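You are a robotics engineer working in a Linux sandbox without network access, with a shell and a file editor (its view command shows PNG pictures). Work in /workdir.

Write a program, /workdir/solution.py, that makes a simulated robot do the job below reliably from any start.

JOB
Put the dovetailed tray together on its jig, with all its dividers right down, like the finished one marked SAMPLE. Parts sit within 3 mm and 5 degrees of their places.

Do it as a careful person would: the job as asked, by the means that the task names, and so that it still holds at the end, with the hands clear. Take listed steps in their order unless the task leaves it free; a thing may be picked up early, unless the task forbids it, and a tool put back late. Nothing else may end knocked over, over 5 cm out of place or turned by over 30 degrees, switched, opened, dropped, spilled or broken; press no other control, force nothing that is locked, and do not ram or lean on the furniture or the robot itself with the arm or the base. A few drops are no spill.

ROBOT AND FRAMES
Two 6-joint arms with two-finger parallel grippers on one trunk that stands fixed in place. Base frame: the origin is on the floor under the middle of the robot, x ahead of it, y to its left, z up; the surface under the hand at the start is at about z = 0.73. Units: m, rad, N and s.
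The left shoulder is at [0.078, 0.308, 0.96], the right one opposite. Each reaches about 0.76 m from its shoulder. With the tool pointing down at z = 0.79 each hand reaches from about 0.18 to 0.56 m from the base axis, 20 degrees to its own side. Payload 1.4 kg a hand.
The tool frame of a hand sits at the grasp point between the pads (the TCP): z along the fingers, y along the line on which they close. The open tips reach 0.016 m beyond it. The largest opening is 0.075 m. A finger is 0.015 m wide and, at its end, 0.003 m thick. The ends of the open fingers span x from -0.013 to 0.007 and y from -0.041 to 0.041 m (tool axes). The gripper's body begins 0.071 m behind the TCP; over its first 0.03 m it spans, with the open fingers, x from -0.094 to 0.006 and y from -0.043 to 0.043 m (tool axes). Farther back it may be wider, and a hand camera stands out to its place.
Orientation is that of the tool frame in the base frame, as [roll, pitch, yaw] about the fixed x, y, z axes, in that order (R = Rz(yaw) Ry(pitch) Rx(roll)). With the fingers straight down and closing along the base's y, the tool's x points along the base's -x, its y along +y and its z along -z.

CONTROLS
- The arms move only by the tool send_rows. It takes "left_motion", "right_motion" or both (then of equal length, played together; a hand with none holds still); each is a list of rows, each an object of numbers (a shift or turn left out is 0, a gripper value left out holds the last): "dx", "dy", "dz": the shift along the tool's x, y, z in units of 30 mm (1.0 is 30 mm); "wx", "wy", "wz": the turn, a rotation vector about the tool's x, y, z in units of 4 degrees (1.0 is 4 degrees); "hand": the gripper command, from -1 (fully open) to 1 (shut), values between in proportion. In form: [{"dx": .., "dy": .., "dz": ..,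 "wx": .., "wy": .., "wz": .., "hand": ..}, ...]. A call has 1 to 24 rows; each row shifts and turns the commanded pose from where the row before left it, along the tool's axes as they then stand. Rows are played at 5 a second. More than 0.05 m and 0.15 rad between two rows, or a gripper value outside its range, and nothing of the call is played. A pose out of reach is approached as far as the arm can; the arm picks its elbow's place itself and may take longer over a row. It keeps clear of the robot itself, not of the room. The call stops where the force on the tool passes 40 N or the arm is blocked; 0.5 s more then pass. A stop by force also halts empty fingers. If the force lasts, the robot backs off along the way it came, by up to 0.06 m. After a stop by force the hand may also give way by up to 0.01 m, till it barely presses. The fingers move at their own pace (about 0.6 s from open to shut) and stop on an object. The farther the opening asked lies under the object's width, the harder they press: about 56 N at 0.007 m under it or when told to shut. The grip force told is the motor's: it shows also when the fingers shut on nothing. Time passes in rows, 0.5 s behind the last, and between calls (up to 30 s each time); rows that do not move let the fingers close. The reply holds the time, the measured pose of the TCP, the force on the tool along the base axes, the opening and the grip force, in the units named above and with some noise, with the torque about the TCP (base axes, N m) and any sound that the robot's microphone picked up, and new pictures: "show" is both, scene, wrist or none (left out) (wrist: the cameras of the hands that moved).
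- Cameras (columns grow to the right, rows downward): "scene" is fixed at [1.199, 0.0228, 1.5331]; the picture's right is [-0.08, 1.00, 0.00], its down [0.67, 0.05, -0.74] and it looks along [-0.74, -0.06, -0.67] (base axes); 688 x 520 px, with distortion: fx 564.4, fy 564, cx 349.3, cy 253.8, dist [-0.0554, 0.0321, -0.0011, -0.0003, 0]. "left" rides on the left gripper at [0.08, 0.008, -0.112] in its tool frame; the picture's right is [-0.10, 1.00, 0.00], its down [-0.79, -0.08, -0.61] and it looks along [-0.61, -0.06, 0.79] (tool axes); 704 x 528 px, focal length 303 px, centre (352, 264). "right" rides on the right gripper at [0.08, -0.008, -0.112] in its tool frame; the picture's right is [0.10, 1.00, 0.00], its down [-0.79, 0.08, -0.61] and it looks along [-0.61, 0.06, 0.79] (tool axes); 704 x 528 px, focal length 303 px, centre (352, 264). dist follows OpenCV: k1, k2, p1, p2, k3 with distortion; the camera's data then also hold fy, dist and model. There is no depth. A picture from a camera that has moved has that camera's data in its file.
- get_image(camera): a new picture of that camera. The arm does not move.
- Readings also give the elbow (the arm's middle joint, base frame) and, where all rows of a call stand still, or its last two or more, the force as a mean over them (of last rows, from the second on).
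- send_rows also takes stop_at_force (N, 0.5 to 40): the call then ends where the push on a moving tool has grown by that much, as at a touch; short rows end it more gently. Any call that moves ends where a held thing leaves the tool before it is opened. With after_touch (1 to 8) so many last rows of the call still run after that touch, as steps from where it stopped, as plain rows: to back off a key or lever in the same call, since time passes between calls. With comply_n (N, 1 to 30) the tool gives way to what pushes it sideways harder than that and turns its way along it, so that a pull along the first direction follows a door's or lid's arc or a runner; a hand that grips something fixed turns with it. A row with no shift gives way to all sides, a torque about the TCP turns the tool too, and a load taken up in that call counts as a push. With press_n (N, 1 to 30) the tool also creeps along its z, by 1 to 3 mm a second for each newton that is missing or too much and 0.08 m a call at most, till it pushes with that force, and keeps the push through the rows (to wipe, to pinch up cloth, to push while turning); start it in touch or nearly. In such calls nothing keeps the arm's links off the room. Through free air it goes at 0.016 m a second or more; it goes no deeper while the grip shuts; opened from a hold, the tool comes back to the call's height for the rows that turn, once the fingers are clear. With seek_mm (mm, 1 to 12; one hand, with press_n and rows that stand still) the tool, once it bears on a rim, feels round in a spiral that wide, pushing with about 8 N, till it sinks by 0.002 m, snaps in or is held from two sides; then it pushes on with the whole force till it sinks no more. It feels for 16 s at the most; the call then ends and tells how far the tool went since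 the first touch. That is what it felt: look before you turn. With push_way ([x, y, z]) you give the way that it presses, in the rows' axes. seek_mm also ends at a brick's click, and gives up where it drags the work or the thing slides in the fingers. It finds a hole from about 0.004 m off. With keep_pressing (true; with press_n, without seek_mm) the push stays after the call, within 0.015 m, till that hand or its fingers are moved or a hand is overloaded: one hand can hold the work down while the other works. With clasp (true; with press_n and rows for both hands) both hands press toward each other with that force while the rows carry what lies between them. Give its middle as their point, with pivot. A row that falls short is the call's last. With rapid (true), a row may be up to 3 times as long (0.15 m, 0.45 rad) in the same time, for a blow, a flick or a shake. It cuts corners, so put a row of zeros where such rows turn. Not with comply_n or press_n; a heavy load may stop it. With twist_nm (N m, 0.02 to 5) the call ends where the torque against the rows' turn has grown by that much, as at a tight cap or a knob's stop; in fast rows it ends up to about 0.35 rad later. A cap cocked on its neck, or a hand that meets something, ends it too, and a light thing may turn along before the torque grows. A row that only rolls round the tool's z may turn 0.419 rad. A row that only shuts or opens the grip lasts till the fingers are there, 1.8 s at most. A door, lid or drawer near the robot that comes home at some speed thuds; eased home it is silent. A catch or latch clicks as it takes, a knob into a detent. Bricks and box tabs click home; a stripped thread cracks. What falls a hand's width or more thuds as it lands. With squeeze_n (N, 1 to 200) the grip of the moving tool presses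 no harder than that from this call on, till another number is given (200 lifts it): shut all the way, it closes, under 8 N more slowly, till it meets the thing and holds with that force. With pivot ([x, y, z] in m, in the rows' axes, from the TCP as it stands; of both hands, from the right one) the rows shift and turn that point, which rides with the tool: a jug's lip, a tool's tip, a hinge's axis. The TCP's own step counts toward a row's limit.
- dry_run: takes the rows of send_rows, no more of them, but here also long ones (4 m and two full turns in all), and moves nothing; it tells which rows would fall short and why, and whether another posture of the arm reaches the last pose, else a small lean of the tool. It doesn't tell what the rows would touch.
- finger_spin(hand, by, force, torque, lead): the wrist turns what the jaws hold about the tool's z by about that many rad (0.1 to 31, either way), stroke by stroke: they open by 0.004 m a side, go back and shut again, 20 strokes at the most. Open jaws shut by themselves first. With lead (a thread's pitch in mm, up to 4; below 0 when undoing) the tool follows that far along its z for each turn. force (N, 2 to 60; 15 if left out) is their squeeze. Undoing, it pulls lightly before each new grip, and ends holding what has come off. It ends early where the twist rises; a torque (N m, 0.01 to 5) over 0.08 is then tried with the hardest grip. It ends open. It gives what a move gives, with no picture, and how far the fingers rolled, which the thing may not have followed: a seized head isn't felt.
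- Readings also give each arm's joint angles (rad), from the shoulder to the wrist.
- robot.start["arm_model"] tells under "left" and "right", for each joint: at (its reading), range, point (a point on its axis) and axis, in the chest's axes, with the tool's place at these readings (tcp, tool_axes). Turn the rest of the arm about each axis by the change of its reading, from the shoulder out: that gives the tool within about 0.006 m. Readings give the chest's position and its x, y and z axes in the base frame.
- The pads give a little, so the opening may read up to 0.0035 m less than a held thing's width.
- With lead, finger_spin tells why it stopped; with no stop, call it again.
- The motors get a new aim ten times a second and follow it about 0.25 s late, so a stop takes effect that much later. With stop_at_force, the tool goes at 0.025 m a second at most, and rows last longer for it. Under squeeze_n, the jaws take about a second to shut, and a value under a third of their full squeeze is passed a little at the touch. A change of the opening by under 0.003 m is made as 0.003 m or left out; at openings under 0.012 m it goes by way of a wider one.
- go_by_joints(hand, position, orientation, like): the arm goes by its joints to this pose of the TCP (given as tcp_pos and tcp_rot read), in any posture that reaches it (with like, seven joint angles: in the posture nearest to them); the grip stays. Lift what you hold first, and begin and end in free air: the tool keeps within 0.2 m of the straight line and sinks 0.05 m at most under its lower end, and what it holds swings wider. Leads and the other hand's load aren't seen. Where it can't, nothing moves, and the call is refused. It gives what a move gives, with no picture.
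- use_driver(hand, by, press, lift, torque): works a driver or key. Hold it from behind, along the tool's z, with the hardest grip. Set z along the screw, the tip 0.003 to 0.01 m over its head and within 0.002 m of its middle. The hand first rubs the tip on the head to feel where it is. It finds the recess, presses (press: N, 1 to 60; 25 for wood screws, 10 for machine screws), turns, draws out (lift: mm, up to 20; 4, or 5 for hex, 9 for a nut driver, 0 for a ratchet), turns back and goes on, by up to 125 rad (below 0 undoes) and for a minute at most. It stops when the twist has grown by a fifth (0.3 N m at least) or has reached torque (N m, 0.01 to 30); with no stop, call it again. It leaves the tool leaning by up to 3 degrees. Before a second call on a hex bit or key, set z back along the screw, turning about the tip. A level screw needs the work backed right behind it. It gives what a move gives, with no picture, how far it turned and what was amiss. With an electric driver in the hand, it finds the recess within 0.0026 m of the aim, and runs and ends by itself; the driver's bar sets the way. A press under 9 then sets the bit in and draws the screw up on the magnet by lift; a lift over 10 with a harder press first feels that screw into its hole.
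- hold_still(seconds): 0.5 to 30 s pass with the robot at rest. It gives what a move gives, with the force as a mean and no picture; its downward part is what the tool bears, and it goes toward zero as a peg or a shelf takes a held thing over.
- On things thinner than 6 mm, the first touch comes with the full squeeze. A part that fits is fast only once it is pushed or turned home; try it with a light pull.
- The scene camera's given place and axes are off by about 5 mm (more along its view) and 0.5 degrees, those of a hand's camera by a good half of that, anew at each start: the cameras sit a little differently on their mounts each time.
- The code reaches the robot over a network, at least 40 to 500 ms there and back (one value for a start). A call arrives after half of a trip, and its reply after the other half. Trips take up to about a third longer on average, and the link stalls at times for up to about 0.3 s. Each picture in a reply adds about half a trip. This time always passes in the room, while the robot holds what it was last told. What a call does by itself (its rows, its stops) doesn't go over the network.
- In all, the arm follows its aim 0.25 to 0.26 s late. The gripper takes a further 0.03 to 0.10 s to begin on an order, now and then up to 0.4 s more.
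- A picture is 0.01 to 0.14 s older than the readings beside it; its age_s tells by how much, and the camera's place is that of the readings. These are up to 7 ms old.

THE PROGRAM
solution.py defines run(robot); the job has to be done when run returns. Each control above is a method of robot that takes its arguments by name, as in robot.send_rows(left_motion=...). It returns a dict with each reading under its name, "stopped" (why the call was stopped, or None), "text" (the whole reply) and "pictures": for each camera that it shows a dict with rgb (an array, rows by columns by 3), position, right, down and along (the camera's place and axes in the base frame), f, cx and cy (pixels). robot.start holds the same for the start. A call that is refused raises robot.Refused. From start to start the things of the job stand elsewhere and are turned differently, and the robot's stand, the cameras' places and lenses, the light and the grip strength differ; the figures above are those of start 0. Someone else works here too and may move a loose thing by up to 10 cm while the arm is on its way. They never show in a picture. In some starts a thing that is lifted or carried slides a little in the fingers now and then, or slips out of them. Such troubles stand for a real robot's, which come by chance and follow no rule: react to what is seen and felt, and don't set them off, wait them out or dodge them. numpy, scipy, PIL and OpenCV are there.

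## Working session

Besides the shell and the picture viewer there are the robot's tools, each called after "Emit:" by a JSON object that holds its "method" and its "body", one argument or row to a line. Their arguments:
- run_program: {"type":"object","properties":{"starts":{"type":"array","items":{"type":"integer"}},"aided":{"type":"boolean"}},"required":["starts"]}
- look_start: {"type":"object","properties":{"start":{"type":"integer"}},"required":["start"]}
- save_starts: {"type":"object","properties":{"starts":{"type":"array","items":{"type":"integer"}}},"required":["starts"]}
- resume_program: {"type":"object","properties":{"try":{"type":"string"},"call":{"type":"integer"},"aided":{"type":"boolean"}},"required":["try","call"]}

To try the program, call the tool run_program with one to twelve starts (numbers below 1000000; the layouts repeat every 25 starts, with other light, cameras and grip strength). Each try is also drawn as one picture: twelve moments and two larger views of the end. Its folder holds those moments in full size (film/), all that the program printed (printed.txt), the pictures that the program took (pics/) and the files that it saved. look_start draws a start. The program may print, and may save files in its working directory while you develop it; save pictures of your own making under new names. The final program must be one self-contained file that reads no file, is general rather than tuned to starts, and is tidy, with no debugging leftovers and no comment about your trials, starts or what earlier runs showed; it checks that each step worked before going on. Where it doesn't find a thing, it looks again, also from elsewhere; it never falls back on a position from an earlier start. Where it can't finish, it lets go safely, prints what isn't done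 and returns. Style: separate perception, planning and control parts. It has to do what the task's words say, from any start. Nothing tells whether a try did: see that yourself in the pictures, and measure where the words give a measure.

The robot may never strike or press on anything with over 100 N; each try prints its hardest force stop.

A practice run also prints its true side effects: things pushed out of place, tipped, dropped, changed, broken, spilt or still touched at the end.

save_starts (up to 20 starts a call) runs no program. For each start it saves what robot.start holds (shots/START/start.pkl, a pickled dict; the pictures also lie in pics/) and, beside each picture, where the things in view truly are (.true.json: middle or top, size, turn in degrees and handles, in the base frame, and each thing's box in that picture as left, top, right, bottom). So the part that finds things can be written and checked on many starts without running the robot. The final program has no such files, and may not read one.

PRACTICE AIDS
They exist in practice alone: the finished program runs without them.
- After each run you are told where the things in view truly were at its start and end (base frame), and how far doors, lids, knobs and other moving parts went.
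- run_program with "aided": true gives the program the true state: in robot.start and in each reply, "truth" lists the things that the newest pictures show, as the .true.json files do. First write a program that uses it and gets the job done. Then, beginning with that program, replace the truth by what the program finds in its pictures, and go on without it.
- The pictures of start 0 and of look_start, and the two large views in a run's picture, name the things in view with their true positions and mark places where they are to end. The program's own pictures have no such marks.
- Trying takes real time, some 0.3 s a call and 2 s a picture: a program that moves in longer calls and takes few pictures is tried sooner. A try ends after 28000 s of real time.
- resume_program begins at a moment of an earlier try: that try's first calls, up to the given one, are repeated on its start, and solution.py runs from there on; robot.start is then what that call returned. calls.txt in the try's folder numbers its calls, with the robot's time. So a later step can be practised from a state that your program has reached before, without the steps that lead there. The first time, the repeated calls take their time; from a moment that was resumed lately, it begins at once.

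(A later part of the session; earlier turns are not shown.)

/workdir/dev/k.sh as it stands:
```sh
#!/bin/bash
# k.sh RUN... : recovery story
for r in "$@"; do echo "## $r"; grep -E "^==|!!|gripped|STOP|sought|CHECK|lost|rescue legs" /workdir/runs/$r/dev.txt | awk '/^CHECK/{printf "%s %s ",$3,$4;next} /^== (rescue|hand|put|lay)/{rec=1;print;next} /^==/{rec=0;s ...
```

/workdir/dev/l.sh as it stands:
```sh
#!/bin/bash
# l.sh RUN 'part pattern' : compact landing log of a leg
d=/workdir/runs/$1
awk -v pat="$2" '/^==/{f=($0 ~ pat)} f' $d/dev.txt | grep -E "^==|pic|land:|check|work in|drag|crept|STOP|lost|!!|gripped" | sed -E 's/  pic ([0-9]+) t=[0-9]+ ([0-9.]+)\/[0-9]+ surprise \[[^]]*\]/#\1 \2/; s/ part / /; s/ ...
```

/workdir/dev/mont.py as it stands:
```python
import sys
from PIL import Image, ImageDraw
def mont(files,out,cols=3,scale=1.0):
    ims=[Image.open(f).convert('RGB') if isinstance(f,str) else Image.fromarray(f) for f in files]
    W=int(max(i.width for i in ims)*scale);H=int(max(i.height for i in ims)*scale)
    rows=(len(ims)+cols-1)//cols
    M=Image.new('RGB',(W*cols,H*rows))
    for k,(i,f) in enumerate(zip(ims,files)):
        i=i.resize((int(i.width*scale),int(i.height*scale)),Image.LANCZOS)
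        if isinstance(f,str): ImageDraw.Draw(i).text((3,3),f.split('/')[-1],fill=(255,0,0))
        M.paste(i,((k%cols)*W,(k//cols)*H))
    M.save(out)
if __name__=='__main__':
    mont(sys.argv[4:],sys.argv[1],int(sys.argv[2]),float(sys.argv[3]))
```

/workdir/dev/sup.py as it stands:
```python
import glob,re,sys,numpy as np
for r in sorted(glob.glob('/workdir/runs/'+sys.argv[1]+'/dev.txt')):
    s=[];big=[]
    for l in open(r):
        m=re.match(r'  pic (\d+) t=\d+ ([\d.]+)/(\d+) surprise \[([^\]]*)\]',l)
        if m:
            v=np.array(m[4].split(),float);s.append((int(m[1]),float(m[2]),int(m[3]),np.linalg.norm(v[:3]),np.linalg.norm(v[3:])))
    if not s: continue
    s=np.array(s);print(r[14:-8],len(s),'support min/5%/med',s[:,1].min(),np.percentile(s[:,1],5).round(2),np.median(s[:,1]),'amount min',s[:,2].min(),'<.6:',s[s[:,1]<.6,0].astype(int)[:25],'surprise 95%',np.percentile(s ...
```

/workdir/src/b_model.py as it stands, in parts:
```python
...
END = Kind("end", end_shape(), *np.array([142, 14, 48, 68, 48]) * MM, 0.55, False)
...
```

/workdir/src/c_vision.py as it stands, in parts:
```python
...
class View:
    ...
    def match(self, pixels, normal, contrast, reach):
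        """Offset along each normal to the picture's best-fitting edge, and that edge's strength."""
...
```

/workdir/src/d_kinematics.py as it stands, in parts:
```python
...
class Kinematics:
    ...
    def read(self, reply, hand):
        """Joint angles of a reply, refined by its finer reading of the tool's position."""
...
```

```bash
cd /workdir && cat > dev/o2.sh <<'EOF'
#!/bin/bash
# o2.sh PREFIX : looks per leg, compact
for d in /workdir/runs/$1*; do echo -n "${d##*start} "; grep -E "^==|land:|!!|STOP|lost" $d/dev.txt | awk '/^==/{if(h)printf "%s%d%s ",h,n,c; h=substr($2,1,1) substr($3,1,1); n=0;c=""} /land:/{n++} /landing again/{c=c"A";next} /moved/{m++;next} /!! press/{c=c"P";next} /trouble/{c=c"[T:"$3" "$4" "$5" "$6"]";next} /seek/{c=c"S";next} /lost/{c=c"L"} /CRASH/{c=c"CRASH"} END{printf "%s%d%s M=%d\n",h,n,c,m}'; done
EOF
chmod +x dev/o2.sh; dev/o2.sh 022; dev/k.sh 022_start502 022_start508 | grep -v "^t=.*== [fnlrs]" | cut -c1-150; cat > dev/err.py <<'EOF'
import glob,re,sys,numpy as np
A=[]
for r in sorted(glob.glob('/workdir/runs/'+sys.argv[1]+'*/dev.txt')):
    L=open(r).read().split('\n');bad=[]
    for l,nx in zip(L,L[1:]):
        m=re.match(r'  pic (\d+) .*ERR \[([^\]]*)\]',l)
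        if m and nx.startswith('  land:'):
            e=np.array(m[2].split(),float);b=np.sqrt(e[0]**2+e[2]**2+(1.2*max(0,abs(e[4]-e[5])-.5))**2);A.append(np.r_[b,e])
            if b>2.5: bad.append(f'{m[1]}:{b:.1f}')
    if bad: print(r[14:-8],*bad)
A=np.array(A);print(len(A),'mean',A[:,0].mean().round(2),[(k,int((A[:,0]>k).sum())) for k in (1.5,2,3,5)],'rms',np.sqrt((A[:,1:5]**2).mean(0)).round(2))
EOF
python dev/err.py 022; python dev/sup.py '022*' | cut -c1-200
```

```text
500 sd2 fs5 ns7 sd2 re7 le6 fl9 nl14A sd6 sd6 sd8 sd7 M=3
502 sd2 fs9 ns0[T:stopped in row 6]S ns5 sd3 re6 le7 fl7 nl6 sd10 sd5 sd6 sd6 M=11
503 sd3 fs5 ns5 sd2 re10 le7 fl7 nl7 sd6 sd9 sd6 sd6 M=5
504 sd2 fs6 ns4 sd3 re10 le7 fl6 nl9A sd9 sd6 sd7 sd6 M=7
505 sd3 fs5 ns5 sd2 re6 sd3 le6 fl8 nl5 sd6 sd7 sd6 sd7 M=4
508 sd3 fs5 ns6 sd2 re0[T:stopped in row 7]S re0[T:stopped in row 9]S re7 le6 fl12 nl6 sd6 sd13 sd9 sd6 M=9
511 sd3 fs4 ns4 sd3 re8 sd2 le6 fl7 nl5 sd7 sd8 sd17AA sd7 M=6
514 sd2 fs5 ns7 sd3 re14 sd2 le6 fl16A nl6 sd7 sd6 sd7 sd5 M=12
516 sd3 fs5 ns5 sd3 re6 sd3 le7 fl5 nl7 sd5 sd7 sd6 sd6 M=5
521 sd3 fs6 ns8 sd3 re7 sd2 le6 fl7 nl8 sd6 sd5 sd6 sd6 M=10
523 sd3 fs4 ns5 sd3 re10 le9 fl5 nl10 sd10 sd5 sd7 sd6 M=6
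524 sd3 fs7 ns6 sd2 re7 le8 fl8 nl8 sd7 sd6 sd7 sd7 M=5
## 022_start502
== far side right cost 6.2
STOPPED 0 12 stopped in row 6 (left hand): the held thing left the tool; the commanded pose is now the measured one
  !! trouble stopped in row 6 (left hand): the held thing left the tool; the commanded pose is now the measured one
  !! seek side 228.2/0.95 [-3.5 -1.3 -42.7 0.3 1.2 -0.1]
  pic 34 sought ERR [-0.1 0.3 -0.4 -0.0 0.7 0.0]
== right end right cost 0.3
## 022_start508
== far side right cost 3.5
== right end right cost 0.0
STOPPED 0 14 stopped in row 7 (right hand): the held thing left the tool; the commanded pose is now the measured one
  !! trouble stopped in row 7 (right hand): the held thing left the tool; the commanded pose is now the measured one
  !! seek end 144.0/0.87 [-0.2 -2.5 -52.8 -1.0 0.1 0.1]
  pic 49 sought ERR [0.0 -0.5 -0.4 0.2 1.0 0.0]
STOPPED 0 14 stopped in row 9 (right hand): the held thing left the tool; the commanded pose is now the measured one
  !! trouble stopped in row 9 (right hand): the held thing left the tool; the commanded pose is now the measured one
  !! seek end 140.1/0.88 [-9.6 -4.1 -66.8 -0.9 0.2 0.9]
  pic 58 sought ERR [0.4 0.3 -0.3 0.0 0.9 0.0]
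910 mean 0.6 [(1.5, 15), (2, 1), (3, 0), (5, 0)] rms [0.49 0.41 0.47 0.18]
022_start500 151 support min/5%/med 0.73 0.8 0.87 amount min 216.0 <.6: [] surprise 95% 2.9 0.44 max 7.1 0.8
022_start502 149 support min/5%/med 0.64 0.74 0.85 amount min 280.0 <.6: [] surprise 95% 2.3 0.44 max 8.2 1.2
022_start503 140 support min/5%/med 0.61 0.75 0.84 amount min 240.0 <.6: [] surprise 95% 2.1 0.33 max 4.1 0.7
022_start504 146 support min/5%/med 0.68 0.75 0.84 amount min 204.0 <.6: [] surprise 95% 2.8 0.37 max 7.3 0.9
022_start505 141 support min/5%/med 0.63 0.73 0.86 amount min 302.0 <.6: [] surprise 95% 2.6 0.37 max 14.5 0.9
022_start508 166 support min/5%/med 0.7 0.74 0.85 amount min 201.0 <.6: [] surprise 95% 2.3 0.46 max 4.0 0.9
022_start511 157 support min/5%/med 0.72 0.77 0.88 amount min 281.0 <.6: [] surprise 95% 2.1 0.42 max 3.2 0.6
022_start514 167 support min/5%/med 0.59 0.72 0.87 amount min 259.0 <.6: [44] surprise 95% 2.2 0.41 max 4.3 0.8
022_start516 145 support min/5%/med 0.67 0.72 0.84 amount min 304.0 <.6: [] surprise 95% 2.0 0.41 max 6.9 0.6
022_start521 149 support min/5%/med 0.66 0.72 0.83 amount min 340.0 <.6: [] surprise 95% 2.0 0.37 max 5.1 0.7
022_start523 144 support min/5%/med 0.72 0.76 0.85 amount min 237.0 <.6: [] surprise 95% 2.3 0.41 max 3.4 0.6
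022_start524 145 support min/5%/med 0.67 0.76 0.85 amount min 277.0 <.6: [] surprise 95% 2.3 0.44 max 4.0 1.0
```

```bash
cd /workdir && cat > dev/mk.py <<'EOF'
import random,sys
random.seed(int(sys.argv[1]));seats=['far side','near side','right end','left end','far long divider','near long divider']+[f'short divider {i}' for i in (1,2,3,4)]
out=[]
for m in range(12):
    for s in random.sample(seats,3):
        if s in('far side','right end') and random.random()<.6: out.append(f'{m} dropat {s} 999')
        out.append(f'{m} dropat {s} {random.choice([random.randint(6,14),random.randint(10,34),random.randint(14,28)])}')
open('/workdir/dev/faults.txt','w').write('\n'.join(out)+'\n')
EOF
python dev/mk.py 1; rm -rf dev/modes; grep -v 999 dev/faults.txt | sed 's/dropat //; s/divider //' | paste -sd';'
```

```text
0 right end 25;0 near side 9;0 far long 12;1 short 2 7;1 far long 6;1 left end 31;2 far side 27;2 short 3 31;2 left end 20;3 near side 19;3 right end 22;3 far long 18;4 short 2 17;4 short 3 12;4 short 1 28;5 near long 14;5 near side 22;5 short 2 25;6 short 4 8;6 short 1 28;6 right end 27;7 near long 14;7 short 2 12;7 far long 14;8 short 1 11;8 far side 25;8 short 2 14;9 short 3 6;9 near long 14;9 short 2 14;10 near side 10;10 short 4 15;10 far side 10;11 far long 30;11 short 3 32;11 right end 19
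```

Emit:
{"method": "run_program", "body": {
  "starts": [601,602,603,604,606,607,609,613,614,615,617,619],
  "aided": true
}}

```text
start 601: the program ran to its end; ended at 3170 s after 2530 calls; force stops 0; side effects: none; picture: runs/023_start601/film.png
truly, at the start (base frame, m): tray side middle [0.56, 0.245, 0.78], turned 0.0 degrees; tray side middle [0.56, 0.195, 0.78], turned 0.0 degrees; tray end middle [0.53, -0.411, 0.784], turned -90.0 degrees; tray end middle [0.53, -0.456, 0.784], turned -90.0 degrees; long divider middle [0.56, 0.149, 0.78], turned 0.0 degrees; long divider middle [0.56, 0.105, 0.78], turned 0.0 degrees; short divider middle [0.53, -0.263, 0.78], turned 0.0 degrees; short divider middle [0.53, -0.299, 0.78], turned 0.0 degrees; short divider middle [0.53, -0.335, 0.78], turned 0.0 degrees; short divider middle [0.53, -0.371, 0.78], turned 0.0 degrees
truly, at the end (base frame, m): tray side middle [0.459, -0.096, 0.782], turned -90.0 degrees; tray side middle [0.602, -0.095, 0.782], turned 90.0 degrees; tray end middle [0.531, -0.2, 0.786], turned 90.0 degrees; tray end middle [0.531, 0.008, 0.786], turned -90.0 degrees; long divider middle [0.509, -0.096, 0.782], turned 90.0 degrees; long divider middle [0.553, -0.095, 0.782], turned 90.0 degrees; short divider middle [0.531, -0.036, 0.782], turned 0.0 degrees; short divider middle [0.531, -0.075, 0.802], turned 0.0 degrees; short divider middle [0.53, -0.335, 0.78], turned 0.0 degrees; short divider middle [0.53, -0.371, 0.78], turned 0.0 degrees; tray bottom middle [0.53, -0.095, 0.756], turned -90.0 degrees; dovetail jig board middle [0.56, -0.095, 0.752], turned -90.0 degrees
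Trouble: dev drop
Trouble: dev drop
Trouble: the short divider 2 isn't seated
Trouble: the short divider 2 isn't seated
Trouble: the short divider 2 isn't seated
Trouble: the short divider 2 isn't seated
Trouble: the short divider 2 isn't seated
Trouble: the short divider 2 isn't seated
Trouble: the short divider 2 isn't seated
Trouble: the short divider 2 isn't seated
Trouble: the short divider 2 isn't seated
Trouble: the short divider 2 isn't seated
Trouble: the short divider 2 isn't seated
Trouble: the short divider 2 isn't seated
Trouble: the short divider 2 isn't seated
Trouble: the short divider 2 isn't seated
Trouble: the short divider 2 isn't seated
Trouble: the short divider 2 isn't seated
Trouble: the short divider 2 isn't seated
Trouble: the short divider 2 isn't seated
Trouble: the short divider 2 isn't seated
Trouble: the short divider 2 isn't seated
Trouble: the short divider 2 isn't seated
Not done: short divider 2, short divider 3, short divider 4

start 602: the program ran to its end; ended at 1352 s after 722 calls; force stops 0; side effects: none; picture: runs/023_start602/film.png
truly, at the start (base frame, m): tray side middle [0.56, 0.345, 0.78], turned 0.0 degrees; tray side middle [0.56, 0.295, 0.78], turned 0.0 degrees; tray end middle [0.53, -0.311, 0.784], turned -90.0 degrees; tray end middle [0.53, -0.356, 0.784], turned -90.0 degrees; long divider middle [0.56, 0.249, 0.78], turned 0.0 degrees; long divider middle [0.56, 0.205, 0.78], turned 0.0 degrees; short divider middle [0.53, -0.163, 0.78], turned 0.0 degrees; short divider middle [0.53, -0.199, 0.78], turned 0.0 degrees; short divider middle [0.53, -0.235, 0.78], turned 0.0 degrees; short divider middle [0.53, -0.271, 0.78], turned 0.0 degrees
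truly, at the end (base frame, m): tray side middle [0.458, 0.004, 0.782], turned -90.0 degrees; tray side middle [0.601, 0.004, 0.782], turned 90.0 degrees; tray end middle [0.529, -0.1, 0.786], turned 90.0 degrees; tray end middle [0.529, 0.108, 0.786], turned -90.0 degrees; long divider middle [0.508, 0.004, 0.782], turned -90.0 degrees; long divider middle [0.551, 0.004, 0.782], turned -90.0 degrees; short divider middle [0.529, 0.024, 0.782], turned 0.0 degrees; short divider middle [0.529, 0.064, 0.782], turned 0.0 degrees; short divider middle [0.529, -0.016, 0.782], turned 0.0 degrees; short divider middle [0.53, -0.056, 0.782], turned 0.0 degrees
Trouble: dev drop
Trouble: stopped in row 6 (right hand): the held thing left the tool; the commanded pose is now the measured one
Trouble: dev drop
Trouble: dev drop
The tray is assembled.

start 603: the program ran to its end; ended at 843 s after 592 calls; force stops 0; side effects: none; picture: runs/023_start603/film.png
truly, at the start (base frame, m): tray side middle [0.51, 0.345, 0.78], turned 0.0 degrees; tray side middle [0.51, 0.295, 0.78], turned 0.0 degrees; tray end middle [0.48, -0.311, 0.784], turned -90.0 degrees; tray end middle [0.48, -0.356, 0.784], turned -90.0 degrees; long divider middle [0.51, 0.249, 0.78], turned 0.0 degrees; long divider middle [0.51, 0.205, 0.78], turned 0.0 degrees; short divider middle [0.48, -0.163, 0.78], turned 0.0 degrees; short divider middle [0.48, -0.199, 0.78], turned 0.0 degrees; short divider middle [0.48, -0.235, 0.78], turned 0.0 degrees; short divider middle [0.48, -0.271, 0.78], turned 0.0 degrees
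truly, at the end (base frame, m): tray side middle [0.408, 0.004, 0.782], turned -90.0 degrees; tray side middle [0.551, 0.005, 0.782], turned 90.0 degrees; tray end middle [0.479, -0.1, 0.786], turned 90.0 degrees; tray end middle [0.48, 0.108, 0.786], turned -90.0 degrees; long divider middle [0.458, 0.004, 0.782], turned -90.0 degrees; long divider middle [0.501, 0.005, 0.782], turned -90.0 degrees; short divider middle [0.48, 0.064, 0.782], turned 0.0 degrees; short divider middle [0.48, 0.025, 0.782], turned 0.0 degrees; short divider middle [0.479, -0.016, 0.782], turned 0.0 degrees; short divider middle [0.479, -0.055, 0.782], turned 0.0 degrees
Trouble: dev drop
Trouble: dev drop
Trouble: dev drop
The tray is assembled.

start 604: the program ran to its end; ended at 1075 s after 743 calls; force stops 0; side effects: none; picture: runs/023_start604/film.png
truly, at the start (base frame, m): tray side middle [0.56, 0.295, 0.78], turned 0.0 degrees; tray side middle [0.56, 0.245, 0.78], turned 0.0 degrees; tray end middle [0.53, -0.361, 0.784], turned -90.0 degrees; tray end middle [0.53, -0.406, 0.784], turned -90.0 degrees; long divider middle [0.56, 0.199, 0.78], turned 0.0 degrees; long divider middle [0.56, 0.155, 0.78], turned 0.0 degrees; short divider middle [0.53, -0.213, 0.78], turned 0.0 degrees; short divider middle [0.53, -0.249, 0.78], turned 0.0 degrees; short divider middle [0.53, -0.285, 0.78], turned 0.0 degrees; short divider middle [0.53, -0.321, 0.78], turned 0.0 degrees
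truly, at the end (base frame, m): tray side middle [0.601, -0.045, 0.782], turned 90.0 degrees; tray side middle [0.458, -0.044, 0.782], turned -90.0 degrees; tray end middle [0.529, -0.149, 0.786], turned 90.0 degrees; tray end middle [0.529, 0.059, 0.786], turned -90.0 degrees; long divider middle [0.508, -0.045, 0.782], turned -90.0 degrees; long divider middle [0.551, -0.045, 0.782], turned -90.0 degrees; short divider middle [0.53, 0.015, 0.782], turned 0.0 degrees; short divider middle [0.529, -0.025, 0.782], turned 0.0 degrees; short divider middle [0.529, -0.065, 0.782], turned 0.0 degrees; short divider middle [0.529, -0.105, 0.782], turned 180.0 degrees
Trouble: dev drop
Trouble: stopped in row 11 (right hand): the held thing left the tool; the commanded pose is now the measured one
Trouble: dev drop
Trouble: dev drop
The tray is assembled.

start 606: the program ran to its end; ended at 1104 s after 686 calls; force stops 0; side effects: none; picture: runs/023_start606/film.png
truly, at the start (base frame, m): tray side middle [0.51, 0.395, 0.78], turned 0.0 degrees; tray side middle [0.51, 0.345, 0.78], turned 0.0 degrees; tray end middle [0.48, -0.261, 0.784], turned -90.0 degrees; tray end middle [0.48, -0.306, 0.784], turned -90.0 degrees; long divider middle [0.51, 0.299, 0.78], turned 0.0 degrees; long divider middle [0.51, 0.255, 0.78], turned 0.0 degrees; short divider middle [0.48, -0.113, 0.78], turned 0.0 degrees; short divider middle [0.48, -0.149, 0.78], turned 0.0 degrees; short divider middle [0.48, -0.185, 0.78], turned 0.0 degrees; short divider middle [0.48, -0.221, 0.78], turned 0.0 degrees
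truly, at the end (base frame, m): tray side middle [0.408, 0.055, 0.782], turned -90.0 degrees; tray side middle [0.551, 0.056, 0.782], turned 90.0 degrees; tray end middle [0.479, -0.049, 0.786], turned 90.0 degrees; tray end middle [0.479, 0.159, 0.786], turned -90.0 degrees; long divider middle [0.458, 0.055, 0.782], turned -90.0 degrees; long divider middle [0.501, 0.055, 0.782], turned -90.0 degrees; short divider middle [0.484, -0.128, 0.782], turned 0.0 degrees; short divider middle [0.48, -0.15, 0.78], turned 0.0 degrees; short divider middle [0.479, 0.115, 0.782], turned 0.0 degrees; short divider middle [0.48, -0.221, 0.78], turned 0.0 degrees; tray bottom middle [0.48, 0.055, 0.756], turned -90.0 degrees
Trouble: dev drop
Trouble: dev drop
Trouble: dev drop
Trouble: no hand can get at the fallen short divider
Trouble: no hand can get at the fallen short divider
Trouble: no hand can get at the fallen short divider
Trouble: no hand can get at the fallen short divider
Trouble: no hand can get at the fallen short divider
Trouble: no hand can get at the fallen short divider
Trouble: no hand can get at the fallen short divider
Trouble: no hand can get at the fallen short divider
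Trouble: no hand can get at the fallen short divider
Trouble: no hand can get at the fallen short divider
Trouble: no hand can get at the fallen short divider
Not done: short divider 2, short divider 3, short divider 4

start 607: the program ran to its end; ended at 1364 s after 714 calls; force stops 0; side effects: none; picture: runs/023_start607/film.png
truly, at the start (base frame, m): tray side middle [0.56, 0.295, 0.78], turned 0.0 degrees; tray side middle [0.56, 0.245, 0.78], turned 0.0 degrees; tray end middle [0.53, -0.361, 0.784], turned -90.0 degrees; tray end middle [0.53, -0.406, 0.784], turned -90.0 degrees; long divider middle [0.56, 0.199, 0.78], turned 0.0 degrees; long divider middle [0.56, 0.155, 0.78], turned 0.0 degrees; short divider middle [0.53, -0.213, 0.78], turned 0.0 degrees; short divider middle [0.53, -0.249, 0.78], turned 0.0 degrees; short divider middle [0.53, -0.285, 0.78], turned 0.0 degrees; short divider middle [0.53, -0.321, 0.78], turned 0.0 degrees
truly, at the end (base frame, m): tray side middle [0.458, -0.045, 0.782], turned -90.0 degrees; tray side middle [0.601, -0.045, 0.782], turned 90.0 degrees; tray end middle [0.529, -0.149, 0.786], turned 90.0 degrees; tray end middle [0.529, 0.059, 0.786], turned -90.0 degrees; long divider middle [0.507, -0.045, 0.782], turned -90.0 degrees; long divider middle [0.551, -0.045, 0.782], turned -90.0 degrees; short divider middle [0.529, 0.015, 0.782], turned 0.0 degrees; short divider middle [0.529, -0.025, 0.782], turned 0.0 degrees; short divider middle [0.542, -0.3, 0.782], turned 0.0 degrees; short divider middle [0.53, -0.322, 0.78], turned 0.0 degrees
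Trouble: dev drop
Trouble: dev drop
Trouble: dev drop
Trouble: no hand can get at the fallen short divider
Trouble: no hand can get at the fallen short divider
Trouble: no hand can get at the fallen short divider
Trouble: no hand can get at the fallen short divider
Trouble: no hand can get at the fallen short divider
Trouble: no hand can get at the fallen short divider
Trouble: no hand can get at the fallen short divider
Trouble: no hand can get at the fallen short divider
Trouble: no hand can get at the fallen short divider
Trouble: no hand can get at the fallen short divider
Trouble: no hand can get at the fallen short divider
Not done: short divider 3, short divider 4

start 609: the program ran to its end; ended at 1306 s after 700 calls; force stops 0; side effects: none; picture: runs/023_start609/film.png
truly, at the start (base frame, m): tray side middle [0.56, 0.395, 0.78], turned 0.0 degrees; tray side middle [0.56, 0.345, 0.78], turned 0.0 degrees; tray end middle [0.53, -0.261, 0.784], turned -90.0 degrees; tray end middle [0.53, -0.306, 0.784], turned -90.0 degrees; long divider middle [0.56, 0.299, 0.78], turned 0.0 degrees; long divider middle [0.56, 0.255, 0.78], turned 0.0 degrees; short divider middle [0.53, -0.113, 0.78], turned 0.0 degrees; short divider middle [0.53, -0.149, 0.78], turned 0.0 degrees; short divider middle [0.53, -0.185, 0.78], turned 0.0 degrees; short divider middle [0.53, -0.221, 0.78], turned 0.0 degrees
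truly, at the end (base frame, m): tray side middle [0.458, 0.055, 0.782], turned -90.0 degrees; tray side middle [0.601, 0.055, 0.782], turned 90.0 degrees; tray end middle [0.529, -0.049, 0.786], turned 90.0 degrees; tray end middle [0.529, 0.159, 0.786], turned -90.0 degrees; long divider middle [0.551, 0.055, 0.782], turned -90.0 degrees; long divider middle [0.508, 0.055, 0.782], turned -90.0 degrees; short divider middle [0.53, 0.035, 0.782], turned 0.0 degrees; short divider middle [0.53, -0.005, 0.782], turned 0.0 degrees; short divider middle [0.53, 0.115, 0.782], turned 0.0 degrees; short divider middle [0.53, 0.075, 0.782], turned 0.0 degrees
Trouble: dev drop
Trouble: dev drop
Trouble: dev drop
The tray is assembled.

start 613: the program ran to its end; ended at 1756 s after 1152 calls; force stops 0; side effects: none; picture: runs/023_start613/film.png
truly, at the start (base frame, m): tray side middle [0.51, 0.395, 0.78], turned 0.0 degrees; tray side middle [0.51, 0.345, 0.78], turned 0.0 degrees; tray end middle [0.48, -0.261, 0.784], turned -90.0 degrees; tray end middle [0.48, -0.306, 0.784], turned -90.0 degrees; long divider middle [0.51, 0.299, 0.78], turned 0.0 degrees; long divider middle [0.51, 0.255, 0.78], turned 0.0 degrees; short divider middle [0.48, -0.113, 0.78], turned 0.0 degrees; short divider middle [0.48, -0.149, 0.78], turned 0.0 degrees; short divider middle [0.48, -0.185, 0.78], turned 0.0 degrees; short divider middle [0.48, -0.221, 0.78], turned 0.0 degrees
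truly, at the end (base frame, m): tray side middle [0.41, 0.129, 0.782], turned -109.0 degrees; tray side middle [0.544, 0.078, 0.791], turned 71.0 degrees; tray end middle [0.443, 0.005, 0.786], turned 69.0 degrees; tray end middle [0.511, 0.202, 0.784], turned -111.0 degrees; long divider middle [0.457, 0.111, 0.782], turned -109.0 degrees; long divider middle [0.497, 0.096, 0.782], turned -109.0 degrees; short divider middle [0.484, 0.122, 0.782], turned -21.0 degrees; short divider middle [0.468, 0.085, 0.811], turned -21.0 degrees; short divider middle [0.497, 0.16, 0.782], turned -21.0 degrees; short divider middle [0.298, 0.414, 0.733], turned -3.0 degrees; tray bottom middle [0.48, 0.054, 0.756], turned -90.0 degrees; dovetail jig board middle [0.51, 0.055, 0.752], turned -90.0 degrees
Trouble: dev drop
Trouble: dev drop
Trouble: stopped in row 7 (right hand): the held thing left the tool; the commanded pose is now the measured one
Trouble: dev drop
Trouble: the hand's camera has lost the jig
Trouble: the hand's camera has lost the jig
Trouble: the hand's camera has lost the jig
Trouble: the hand's camera has lost the jig
Trouble: the hand's camera has lost the jig
Trouble: the part has slipped from the fingers
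Trouble: the hand's camera has lost the jig
Trouble: a short divider isn't where it should be
Trouble: a short divider isn't where it should be
Trouble: a short divider isn't where it should be
Trouble: a short divider isn't where it should be
Trouble: a short divider isn't where it should be
Not done: short divider 4

start 614: the program ran to its end; ended at 1172 s after 726 calls; force stops 0; side effects: none; picture: runs/023_start614/film.png
truly, at the start (base frame, m): tray side middle [0.56, 0.445, 0.78], turned 0.0 degrees; tray side middle [0.56, 0.395, 0.78], turned 0.0 degrees; tray end middle [0.53, -0.211, 0.784], turned -90.0 degrees; tray end middle [0.53, -0.256, 0.784], turned -90.0 degrees; long divider middle [0.56, 0.349, 0.78], turned 0.0 degrees; long divider middle [0.56, 0.305, 0.78], turned 0.0 degrees; short divider middle [0.53, -0.063, 0.78], turned 0.0 degrees; short divider middle [0.53, -0.099, 0.78], turned 0.0 degrees; short divider middle [0.53, -0.135, 0.78], turned 0.0 degrees; short divider middle [0.53, -0.171, 0.78], turned 0.0 degrees
truly, at the end (base frame, m): tray side middle [0.458, 0.106, 0.782], turned -90.0 degrees; tray side middle [0.6, 0.106, 0.782], turned 90.0 degrees; tray end middle [0.529, 0.002, 0.786], turned 90.0 degrees; tray end middle [0.529, 0.21, 0.786], turned -90.0 degrees; long divider middle [0.508, 0.106, 0.782], turned -90.0 degrees; long divider middle [0.551, 0.106, 0.782], turned -90.0 degrees; short divider middle [0.529, 0.166, 0.782], turned 0.0 degrees; short divider middle [0.529, 0.126, 0.782], turned 0.0 degrees; short divider middle [0.529, 0.046, 0.782], turned 0.0 degrees; short divider middle [0.529, 0.086, 0.782], turned 0.0 degrees; tray bottom middle [0.53, 0.105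, 0.756], turned -90.0 degrees; dovetail jig board middle [0.56, 0.105, 0.752], turned -90.0 degrees
Trouble: dev drop
Trouble: dev drop
Trouble: dev drop
The tray is assembled.

start 615: the program ran to its end; ended at 747 s after 358 calls; force stops 0; side effects: none; picture: runs/023_start615/film.png
truly, at the start (base frame, m): tray side middle [0.51, 0.345, 0.78], turned 0.0 degrees; tray side middle [0.51, 0.295, 0.78], turned 0.0 degrees; tray end middle [0.48, -0.311, 0.784], turned -90.0 degrees; tray end middle [0.48, -0.356, 0.784], turned -90.0 degrees; long divider middle [0.51, 0.249, 0.78], turned 0.0 degrees; long divider middle [0.51, 0.205, 0.78], turned 0.0 degrees; short divider middle [0.48, -0.163, 0.78], turned 0.0 degrees; short divider middle [0.48, -0.199, 0.78], turned 0.0 degrees; short divider middle [0.48, -0.235, 0.78], turned 0.0 degrees; short divider middle [0.48, -0.271, 0.78], turned 0.0 degrees
truly, at the end (base frame, m): tray side middle [0.409, 0.006, 0.782], turned -90.0 degrees; tray side middle [0.551, 0.006, 0.782], turned 90.0 degrees; tray end middle [0.349, 0.004, 0.737], turned -178.0 degrees; tray end middle [0.48, -0.356, 0.784], turned -90.0 degrees; long divider middle [0.51, 0.249, 0.78], turned 0.0 degrees; long divider middle [0.51, 0.205, 0.78], turned 0.0 degrees; short divider middle [0.48, -0.163, 0.78], turned 0.0 degrees; short divider middle [0.48, -0.199, 0.78], turned 0.0 degrees; short divider middle [0.48, -0.235, 0.78], turned 0.0 degrees; short divider middle [0.48, -0.271, 0.78], turned 0.0 degrees
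Trouble: dev drop
Trouble: no hand can get at the fallen end
Trouble: no hand can get at the fallen end
Trouble: no hand can get at the fallen end
Trouble: no hand can get at the fallen end
Trouble: no hand can get at the fallen end
Trouble: no hand can get at the fallen end
Trouble: no hand can get at the fallen end
Trouble: no hand can get at the fallen end
Trouble: no hand can get at the fallen end
Trouble: no hand can get at the fallen end
Trouble: no hand can get at the fallen end
Not done: right end, left end, far long divider, near long divider, short divider 1, short divider 2, short divider 3, short divider 4

start 617: the program ran to its end; ended at 1128 s after 636 calls; force stops 0; side effects: none; picture: runs/023_start617/film.png
truly, at the start (base frame, m): tray side middle [0.56, 0.345, 0.78], turned 0.0 degrees; tray side middle [0.56, 0.295, 0.78], turned 0.0 degrees; tray end middle [0.53, -0.311, 0.784], turned -90.0 degrees; tray end middle [0.53, -0.356, 0.784], turned -90.0 degrees; long divider middle [0.56, 0.249, 0.78], turned 0.0 degrees; long divider middle [0.56, 0.205, 0.78], turned 0.0 degrees; short divider middle [0.53, -0.163, 0.78], turned 0.0 degrees; short divider middle [0.53, -0.199, 0.78], turned 0.0 degrees; short divider middle [0.53, -0.235, 0.78], turned 0.0 degrees; short divider middle [0.53, -0.271, 0.78], turned 0.0 degrees
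truly, at the end (base frame, m): tray side middle [0.458, 0.005, 0.782], turned -90.0 degrees; tray side middle [0.601, 0.005, 0.782], turned 90.0 degrees; tray end middle [0.529, -0.099, 0.786], turned 90.0 degrees; tray end middle [0.529, 0.109, 0.786], turned -90.0 degrees; long divider middle [0.551, 0.005, 0.782], turned -90.0 degrees; long divider middle [0.507, 0.005, 0.782], turned -90.0 degrees; short divider middle [0.54, -0.133, 0.772], turned -4.0 degrees; short divider middle [0.529, 0.065, 0.782], turned 0.0 degrees; short divider middle [0.53, -0.235, 0.78], turned 0.0 degrees; short divider middle [0.53, -0.271, 0.78], turned 0.0 degrees
Trouble: dev drop
Trouble: dev drop
Trouble: dev drop
Trouble: no hand can get at the fallen short divider
Trouble: no hand can get at the fallen short divider
Trouble: no hand can get at the fallen short divider
Trouble: no hand can get at the fallen short divider
Trouble: no hand can get at the fallen short divider
Trouble: no hand can get at the fallen short divider
Trouble: no hand can get at the fallen short divider
Trouble: no hand can get at the fallen short divider
Trouble: no hand can get at the fallen short divider
Trouble: no hand can get at the fallen short divider
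Trouble: no hand can get at the fallen short divider
Not done: short divider 2, short divider 3, short divider 4

start 619: the program ran to its end; ended at 930 s after 592 calls; force stops 0; side effects: none; picture: runs/023_start619/film.png
truly, at the start (base frame, m): tray side middle [0.51, 0.395, 0.78], turned 0.0 degrees; tray side middle [0.51, 0.345, 0.78], turned 0.0 degrees; tray end middle [0.48, -0.261, 0.784], turned -90.0 degrees; tray end middle [0.48, -0.306, 0.784], turned -90.0 degrees; long divider middle [0.51, 0.299, 0.78], turned 0.0 degrees; long divider middle [0.51, 0.255, 0.78], turned 0.0 degrees; short divider middle [0.48, -0.113, 0.78], turned 0.0 degrees; short divider middle [0.48, -0.149, 0.78], turned 0.0 degrees; short divider middle [0.48, -0.185, 0.78], turned 0.0 degrees; short divider middle [0.48, -0.221, 0.78], turned 0.0 degrees
truly, at the end (base frame, m): tray side middle [0.409, 0.055, 0.782], turned -90.0 degrees; tray side middle [0.551, 0.055, 0.782], turned 90.0 degrees; tray end middle [0.479, -0.049, 0.786], turned 90.0 degrees; tray end middle [0.479, 0.159, 0.786], turned -90.0 degrees; long divider middle [0.458, 0.055, 0.782], turned -90.0 degrees; long divider middle [0.501, 0.055, 0.782], turned -90.0 degrees; short divider middle [0.483, -0.128, 0.782], turned 0.0 degrees; short divider middle [0.48, -0.15, 0.78], turned 0.0 degrees; short divider middle [0.48, -0.185, 0.78], turned 0.0 degrees; short divider middle [0.48, 0.115, 0.782], turned 0.0 degrees; tray bottom middle [0.48, 0.055, 0.756], turned -90.0 degrees
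Trouble: dev drop
Trouble: dev drop
Trouble: dev drop
Trouble: no hand can get at the fallen short divider
Trouble: no hand can get at the fallen short divider
Trouble: no hand can get at the fallen short divider
Trouble: no hand can get at the fallen short divider
Trouble: no hand can get at the fallen short divider
Trouble: no hand can get at the fallen short divider
Trouble: no hand can get at the fallen short divider
Trouble: no hand can get at the fallen short divider
Trouble: no hand can get at the fallen short divider
Trouble: no hand can get at the fallen short divider
Trouble: no hand can get at the fallen short divider
Not done: short divider 2, short divider 3, short divider 4
```

```bash
cd /workdir; : > dev/faults.txt; dev/l.sh 023_start601 'short divider 2' | head -42 | cut -c1-150; dev/k.sh 023_start613 | tail -n +14 | head -30 | cut -c1-150
```

```text
== short divider 2 right cost 0.5 grasp [-2.8 0 25.9 0 159.0 0] lean 0 short 008
#139 0.81 0.81/99 [-0.3 -0 0 -0.1 -0 0] ERR [-0.3 0 0 0 0.1 0]
#140 0.78 0.77/102 [0 -0 0 -0.2 -0 0] ERR [0 0 0 0 0.2 0]
  gripped 5.1 59.1
#141 0.81 0.77/109 [-0.4 -0 -0.3 -0.2 -0.3 -0] ERR [-0 0.1 0.1 0.2 0.4 0]
STOPPED 0 10 dev drop
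  !! trouble dev drop
#142 0.78
#143 0.81
  !! seek short divider 84.5/0.89 [-1.2 -72.3 -44.0 178.6 -3.4 0.4]
  pic 144 sought ERR [-0.6 -0 -0.2 0 178.8 0]
#145 0.73
#146 0.77
== short divider 2 right cost 1.5 grasp [-2.8 0 25.9 0 159.0 0] lean 0 short 008
#165 0.76 0.44/86 [-0.2 0.3 0 -0.3 -0 -0] ERR [0.4 -0.1 -0 -0.2 0.3 180]
#166 0.62 0.45/116 [-0.6 -0.3 0.1 0.3 -0 0.2] ERR [0.2 0.1 0.1 -0.1 0.3 180]
#167 0.67 0.47/114 [-0.7 -0.2 0.1 0.2 -0 0.2] ERR [0.1 0.2 0.1 -0.1 0.2 180]
  gripped 5.1 59.1
#168 0.78 0.32/144 [0.1 -0 -0.1 0.1 -0.1 0] ERR [-0.8 -0 0.6 -0.1 0.2 180]
#169 0.89 0.72/93 [0.1 -0.1 -0.1 -0.2 0.2 0.1] ERR [-0.1 0.4 -0.1 -0.1 0.4 180]
#170 0.90 0.76/95 [0.1 -0.1 -0.1 -0.2 0.3 0.1] ERR [-0.6 0.4 0.5 0.2 0.1 180]  L [-0.1 0.4 0.8] h [7.5 7.6] r 0 b 0
#171 0.90 0.74/76 [0.1 -0.1 -0 -0.2 0.2 0.1] ERR [0.1 0.4 0.6 0.1 0.1 180]  L [0.7 0.4 0.6] h [4.5 4.7] r -0.1 b 0
#172 0.91 0.73/69 [0.2 -0.1 -0 -0.2 0.2 0] ERR [-0.2 -0.3 0.1 0.1 0.8 179.0]  L [-0.8 -0.4 -0.2] h [-2.2 -3.6] r -0.5 b 0
    work in 0 0
#173 0.89 0.70/65 [0.2 -0.1 -0.1 -0.2 0.2 0.1] ERR [-0.3 -0.3 -0.3 0 1.0 179.0]  L [-1.3 -0.4 -0.4] h [-8.3 -10.3] r -0.5 b 0
#174 0.88 0.68/55 [0.2 -0.1 -0.1 -0.1 0.2 0] ERR [0.4 -0.2 0.4 0 0.1 180]  L [-0.3 0 -0.1] h [-21.5 -21.8] r -0 b 0
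#175 0.86 0.66/52 [0.2 -0.1 -0.1 -0.1 0.2 0] ERR [0.4 -0.4 -0.1 0 0.1 180]  L [-0.5 -0 -0.2] h [-28.0 -28.2] r 0 b 0
    work in -0.5 1
#176 0.86 0.67/51 [0.2 -0 -0.1 -0.1 0.2 0] ERR [-0.5 -0.3 -0.1 0.1 0.1 180]  L [-0.6 -0 -0] h [-28.0 -28.2] r 0 b 0
#177 0.86 0.72/66 [0.2 -0 -0.1 -0.1 0.2 0.1] ERR [-0.3 -0.2 -0 0.1 0 180]  L [-0.6 -0.1 0.1] h [-28.0 -28.1] r -0 b 0
    work in -0.5 2
#178 0.85 0.67/52 [0.2 -0 -0.1 -0.1 0.2 0] ERR [-0.1 -0.2 -0 0.1 0 180]  L [-0.6 0 0.1] h [-28.0 -28.0] r 0 b 0
  !! moved [-0.7 -0.1 0.3 -0.1 0.3 0.1]
#179 0.87 0.77/66 [-0 -0.1 0 -0.1 0 0.1] ERR [-0.9 -0.1 0.4 0.2 0 180]  L [-1.4 -0 0.3] h [-27.6 -27.6] r -0 b 0
    work in -0.5 3
#180 0.86 0.71/52 [-0 -0.1 0 -0.1 0 0] ERR [-0.8 -0.2 0.4 0.1 0 180]  L [-1.3 0.1 0.2] h [-27.6 -27.6] r 0 b 0
#181 0.87 0.73/67 [-0 -0.1 0 -0.2 0 0.1] ERR [-0.6 -0.1 0.4 0.2 0 180]  L [-1.1 0.1 0.3] h [-27.6 -27.6] r 0 b 0
    work in 0.5 4
#182 0.85 0.70/52 [-0 -0.1 0 -0.1 0 0] ERR [-0.8 -0.3 0.4 0.1 0.1 180]  L [-1.3 0 0.1] h [-27.5 -27.7] r 0.1 b 0
  !! moved [-0.3 0 19.8 -0.1 -0.3 0.1]
#183 0.89 0.81/112 [-0 0 0 -0 0 -0] ERR [0 0.1 -0.2 0 0.3 180]
  check [-0.5 0.1 19.8 -0.1 -0.2 0.1]
t=242.3 real=310 == near side left cost 0.0
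t=283.2 real=370 == set down right cost 1.2
== right end left cost 0.2
t=376.4 real=528 == set down right cost 1.2
STOPPED 0 14 dev drop
  !! trouble dev drop
  !! seek end 146.6/0.88 [37.9 61.5 20.7 17.8 177.7 0.1]
  pic 84 sought ERR [0.0 -0.6 -0.1 -0.4 179.6 0.0]
    rescue legs 136 tried 1
== rescue end right cost 0.2 [45.8 -0.0 36.0 -178.7 0.0 21.9] 0.034 [38.3 -101.2 59.5 0.3 -2.1 -138.2]
  gripped 13.3 59.0
== put back right cost [0.0 -316.0 10.0 0.0 0.0 180.0]
  !! moved [-0.2 0.2 -0.1 0.1 -0.1 -0.1]
  !! landing again
  !! landing again
  !! landing again
t=554.9 real=783 == set down right cost 2.2
STOPPED 0 11 stopped in row 7 (right hand): the held thing left the tool; the commanded pose is now the measured one
  !! trouble stopped in row 7 (right hand): the held thing left the tool; the commanded pose is now the measured one
  !! seek end 107.5/0.86 [4.3 0.9 -46.2 0.3 -0.9 0.5]
  pic 120 sought ERR [0.3 0.1 -0.0 0.0 0.2 0.0]
t=621.3 real=857 == set down right cost 3.2
== left end left cost 0.0
t=717.2 real=1058 == far long divider left cost 0.0
t=767.1 real=1178 == near long divider left cost 0.0
t=810.7 real=1259 == short divider 1 right cost 2.3
t=864.0 real=1373 == short divider 2 right cost 1.2
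t=902.6 real=1459 == short divider 3 right cost 0.6
STOPPED 0 5 dev drop
  !! trouble dev drop
```

```bash
cd /workdir && awk '/pic 144 sought/{f=1} /pic 165 /{f=0} f' runs/023_start601/dev.txt | grep -E "^==|pic|!!|gripped|check|survey short|flips" | sed -E 's/ t=[0-9]+//; s/ surprise \[[^]]*\]//; s/0\.0/0/g' | cut -c1-140; dev/k.sh 023_start613 | tail -n +44 | head -12 | cut -c1-150
```

```text
  pic 144 sought ERR [-0.6 -0 -0.2 0 178.8 0]
  pic 145 0.73/1305
    survey short divider 0.78/80
    survey short divider 0.79/48
    survey short divider 0.88/52
  pic 146 0.77/1626
    survey short divider 0.87/42
== rescue short divider right cost 2.8 [-5.8 -0 12.0 21.9 0 178.7] 026000000000000002 [15.7 -147.9 39.7 -179.9 3.2 -0.7]
  pic 147 0.82/1678 part 0.75/101 [0.2 0.1 0.3 0.8 -0.1 0.1] ERR [-0.4 -0.4 0.2 -0.1 179.5 0]
  pic 148 0.79/1546 part 0.71/107 [0.2 0.2 0.1 0.8 -0.1 0.1] ERR [-0.4 -0.3 -0 -0.1 179.5 0]
  pic 149 0.79/1609 part 0.71/115 [0.3 0.2 0.3 0.9 -0.1 0.1] ERR [-0.3 -0.3 0.1 -0.1 179.5 0]
  pic 150 0.75/1452 part 0.72/123 [0.2 0.3 0.3 0.9 -0.2 0.1] ERR [-0.3 -0.3 0.2 -0.1 179.7 0]
  gripped 5.1 59.2
  !! moved [-0.3 -0 -1.1 -0 0.1 -0.1]
  pic 151 0.84/1549 part 0.76/112 [0 -0 0 -0 0 -0.1] ERR [0.2 -0.1 -0.2 -0.2 179.0 0]
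== hand over left cost 3.5 [-38.6 0 25.6 0 152.0 0] [420 -70.5 942.0 -87.8 23.5 23.5]
  pic 152 0.67/609 part 0.61/139 [0.2 -0.1 0.5 -0.1 -0.1 -0.1] ERR [0.3 -0.4 -0.5 -0.3 90.3 90]
  pic 153 0.69/724 part 0.69/32 [-0 0 0 -0.1 -0 0.1] ERR [0.1 -0.3 -0.9 -0.4 90.4 90]
  pic 154 0.67/690 part 0.66/36 [-0 -0.1 0 -0 -0 -0.1] ERR [0.1 -0.4 -0.9 -0.4 90.3 90]
  pic 155 0.66/664 part 0.60/41 [-0 -0.1 0.1 0.1 0 -0.1] ERR [0.1 -0.5 -0.9 -0.5 90.3 90]
  pic 156 0.64/654 part 0.66/44 [0 -0.1 0.1 -0.1 0.1 -0.1] ERR [0.1 -0.4 -0.8 -0.5 90.4 90]
  pic 157 0.65/636 part 0.65/44 [0 -0.1 0 -0.1 0 -0] ERR [0.1 -0.4 -0.9 -0.5 90.4 90]
  gripped 5.1 58.4
  pic 158 0.71/810 part 0.71/94 [0.3 -0.1 0.4 -0 0 0.1] ERR [0.3 -0.1 -0.3 -0.6 90.3 90]
== put back left cost [-165.0 0 -20 0 0 -60]
  pic 159 0.78/931 part 0.40/96 [0.1 -0.1 0.3 0.1 0.1 0.1] ERR [0.1 0.1 -0.2 -0.1 0.5 180]
  !! moved [1.1 -0.1 0.7 -0 1.2 -0.1]
  pic 160 0.64/476 part 0.81/61 [-0 -0 -0 -0 0 -0.1] ERR [1.2 -0.2 0 -0.2 0.9 179.0]
  pic 161 0.62/424 part 0.53/31 [0 -0 0 -0 -0 -0] ERR [1.6 0.2 0.9 -0.2 2.0 180]
  pic 162 0.78/1015 part 0.66/91 [-0.1 0.7 -0 0.1 -0 0.2] ERR [0.2 0.3 -0.1 0 0.1 180]
  check [-0.1 0.6 -0 0.1 -0 0.2]
  pic 163 0.75/1293
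    survey short divider 0.77/49
    survey short divider 0.90/53
  pic 164 0.79/1577
    survey short divider 0.85/40
    survey short divider 00/0
== short divider 2 right cost 1.5 grasp [-2.8 0 25.9 0 159.0 0] lean 0 short 008
  !! seek short divider 87.9/0.88 [-2.3 0.9 -11.4 20.5 -0.2 178.8]
  pic 206 sought ERR [0.7 -0.5 0.8 -0.0 14.0 14.0]
  !! press
  !! press
  !! press
  !! press
t=1069.8 real=1712 == short divider 4 right cost 1.5
  pic 233  lost 0.26
  pic 234  lost 0.25
  pic 235  lost 0.25
  !! trouble the hand's camera has lost the jig
== put back right cost [0.0 -168.0 10.0 0.0 0.0 0.0]
```

```bash
cd /workdir && awk '/pic 206 sought/{f=1} /pic 234 /{f=0} f' runs/023_start613/dev.txt | grep -E "^==|pic|!!|gripped|check|aligned" | sed -E 's/ t=[0-9]+//; s/ surprise \[[^]]*\]//; s/0\.0/0/g' | cut -c1-120; cd dev; python v.py 023_start613 3 0.6 209 213 218 223 228 233
```

```text
  pic 206 sought ERR [0.7 -0.5 0.8 -0 14.0 14.0]
  pic 207 0.73/1276
  pic 208 0.79/1437
  pic 209 0.78/1376
  !! moved [0.3 -0 29.9 -0.3 13.7 0.2]
  pic 210 0.77/1425 part 0.73/94 [0.1 0.1 0.2 -0.2 0.3 -0.1] ERR [5.6 0.5 0.9 0.1 14.0 14.0]
  check [7.2 0.4 29.2 -0.5 14.0 0.1]
  !! press
  pic 211 0.80/1868 part 0.62/35 [-0 -0.1 2.1 -0.4 0 -0] ERR [5.5 0.6 2.8 0.1 13.7 14.0]
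    aligned [-1.4 -0.1 0.4 -0.1 0.4 0.2]
  pic 212 0.81/1907 part 0.59/28 [-0 0 -0.1 -0.2 -0.5 0] ERR [5.3 0.6 0.5 0.2 13.2 14.0]
    aligned [-0.8 0.5 -0.9 0.1 0.9 -0.1]
  !! moved [0 0.2 17.0 -0.3 2.9 0.2]
  pic 213 0.84/1432 part 0.73/85 [0 -0 0.9 0 1.0 -0] ERR [2.5 -0.2 -12.0 1.1 3.9 15.0]
  check [2.0 0.4 17.8 -0.3 3.9 0.1]
  !! press
  pic 214 0.84/1629 part 0.46/50 [-0 0.1 1.7 0.3 -0.1 -0] ERR [1.8 -0.2 -11.3 1.2 2.8 15.0]
    aligned [-1.9 -1.3 0.6 0.5 0.7 0.1]
  pic 215 0.84/1647 part 0.49/54 [0 -0.2 2.2 -0.1 0.2 0.1] ERR [2.0 0.7 -10.7 0.2 3.1 15.0]
  pic 216 0.85/1655 part 0.44/54 [0 -0 2.1 0.6 0.3 0] ERR [2.0 0.5 -9.9 0.2 3.2 16.0]
  pic 217 0.84/1659 part 0.48/56 [0 -0.1 1.9 0.5 0.1 0] ERR [2.8 0.5 -10.1 0.2 3.0 16.0]
    aligned [-4.1 -1.2 -2.9 0.7 -0.4 -0.3]
  !! moved [0.8 -0.1 23.3 1.1 9.7 0.3]
  pic 218 0.86/1715 part 0.72/119 [-0 0.1 0.6 0.2 0.6 0.1] ERR [5.4 0 -3.4 0.5 10.4 17.0]
  check [5.9 -0.6 23.5 1.3 10.3 0.3]
  !! press
  pic 219 0.79/1943 part 0.60/27 [0 0.1 0.6 -0 0.2 -0] ERR [6.4 0 -3.4 0.4 9.9 17.0]
    aligned [6.7 4.1 9.1 -1.3 2.8 0]
  pic 220 0.79/1977 part 0.51/26 [0 -0 1.1 -0.1 0.4 -0] ERR [6.5 -0 -2.8 0.4 10.1 17.0]
  pic 221 0.80/1956 part 0.53/29 [0 0 2.8 0 1.0 -0] ERR [6.7 -0.1 -1.0 0.4 10.8 17.0]
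  pic 222 0.80/1964 part 0.56/25 [0.1 0.1 2.7 -0.3 1.5 -0] ERR [7.0 0.1 -1.1 0.4 11.2 17.0]
    aligned [2.6 0.5 0.1 0 -1.0 -0.1]
  !! moved [0.5 -0.3 18.4 1.5 9.1 0.4]
  pic 223 0.79/1721 part 0.77/96 [0.1 0.2 2.4 0 1.9 0] ERR [6.9 -0.4 -6.4 0.6 11.2 17.0]
  check [6.4 -0.8 20.3 1.5 11.1 0.4]
  !! press
  pic 224 0.79/1996 part 0.48/24 [0 0.2 -0.7 -0.6 -0.1 -0.1] ERR [6.8 -0 -10.6 0.4 9.1 17.0]
    aligned [1.2 1.0 4.5 -1.4 3.5 0.3]
  pic 225 0.78/1941 part 0.37/27 [0 0.1 1.0 -0.2 0.3 -0] ERR [6.9 -0.4 -7.9 0.4 9.5 17.0]
  pic 226 0.79/1980 part 0.76/77 [0.1 0.1 1.9 0.1 1.6 0] ERR [6.6 -0.5 -7.0 0.5 10.9 17.0]
  pic 227 0.80/1929 part 0.51/28 [-0 0.1 0 0.1 0.1 -0] ERR [6.7 -0.5 -8.9 -0.5 9.3 17.0]
  pic 228 0.79/1941 part 0.45/28 [-0 0.1 0 0.2 -0.1 -0] ERR [5.6 -0.6 -9.1 -0.5 9.1 17.0]
    aligned [-4.6 -1.8 -6.5 0.9 0.5 -0.3]
  pic 229 0.75/1744 part 0.68/59 [0 -0.1 0 0.3 0 0] ERR [1.7 -0.8 -29.0 1.0 0.3 17.0]
  check [0 -0.3 0 0.3 0 0]
== short divider 4 right cost 1.5 grasp [-2.8 0 25.9 0 159.0 0] lean 0 short 008
  pic 230 0.67/1165 part 0.76/101 [-0.2 -0.1 0 -0.5 -0 -0] ERR [-0.2 0.1 0 -0 0.5 0]
    aligned [-0.2 0.4 -0.1 -0.4 0.2 -0.4]
  pic 231 0.66/1080 part 0.70/99 [0.1 -0.1 0 -0.3 0 -0] ERR [0.1 0 0 -0 0.3 0]
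    aligned [-0.1 -0.7 -0.4 0.5 -0.1 0.2]
  gripped 5.3 58.9
  !! moved [-0.6 -0.1 0.2 0 0.3 0.2]
  pic 232 0.63/1057 part 0.75/129 [-0 -0.1 -0 -0 0 0.2] ERR [-0.2 0.5 0.1 -0.1 0.4 0]
  pic 233  lost 0.26
```

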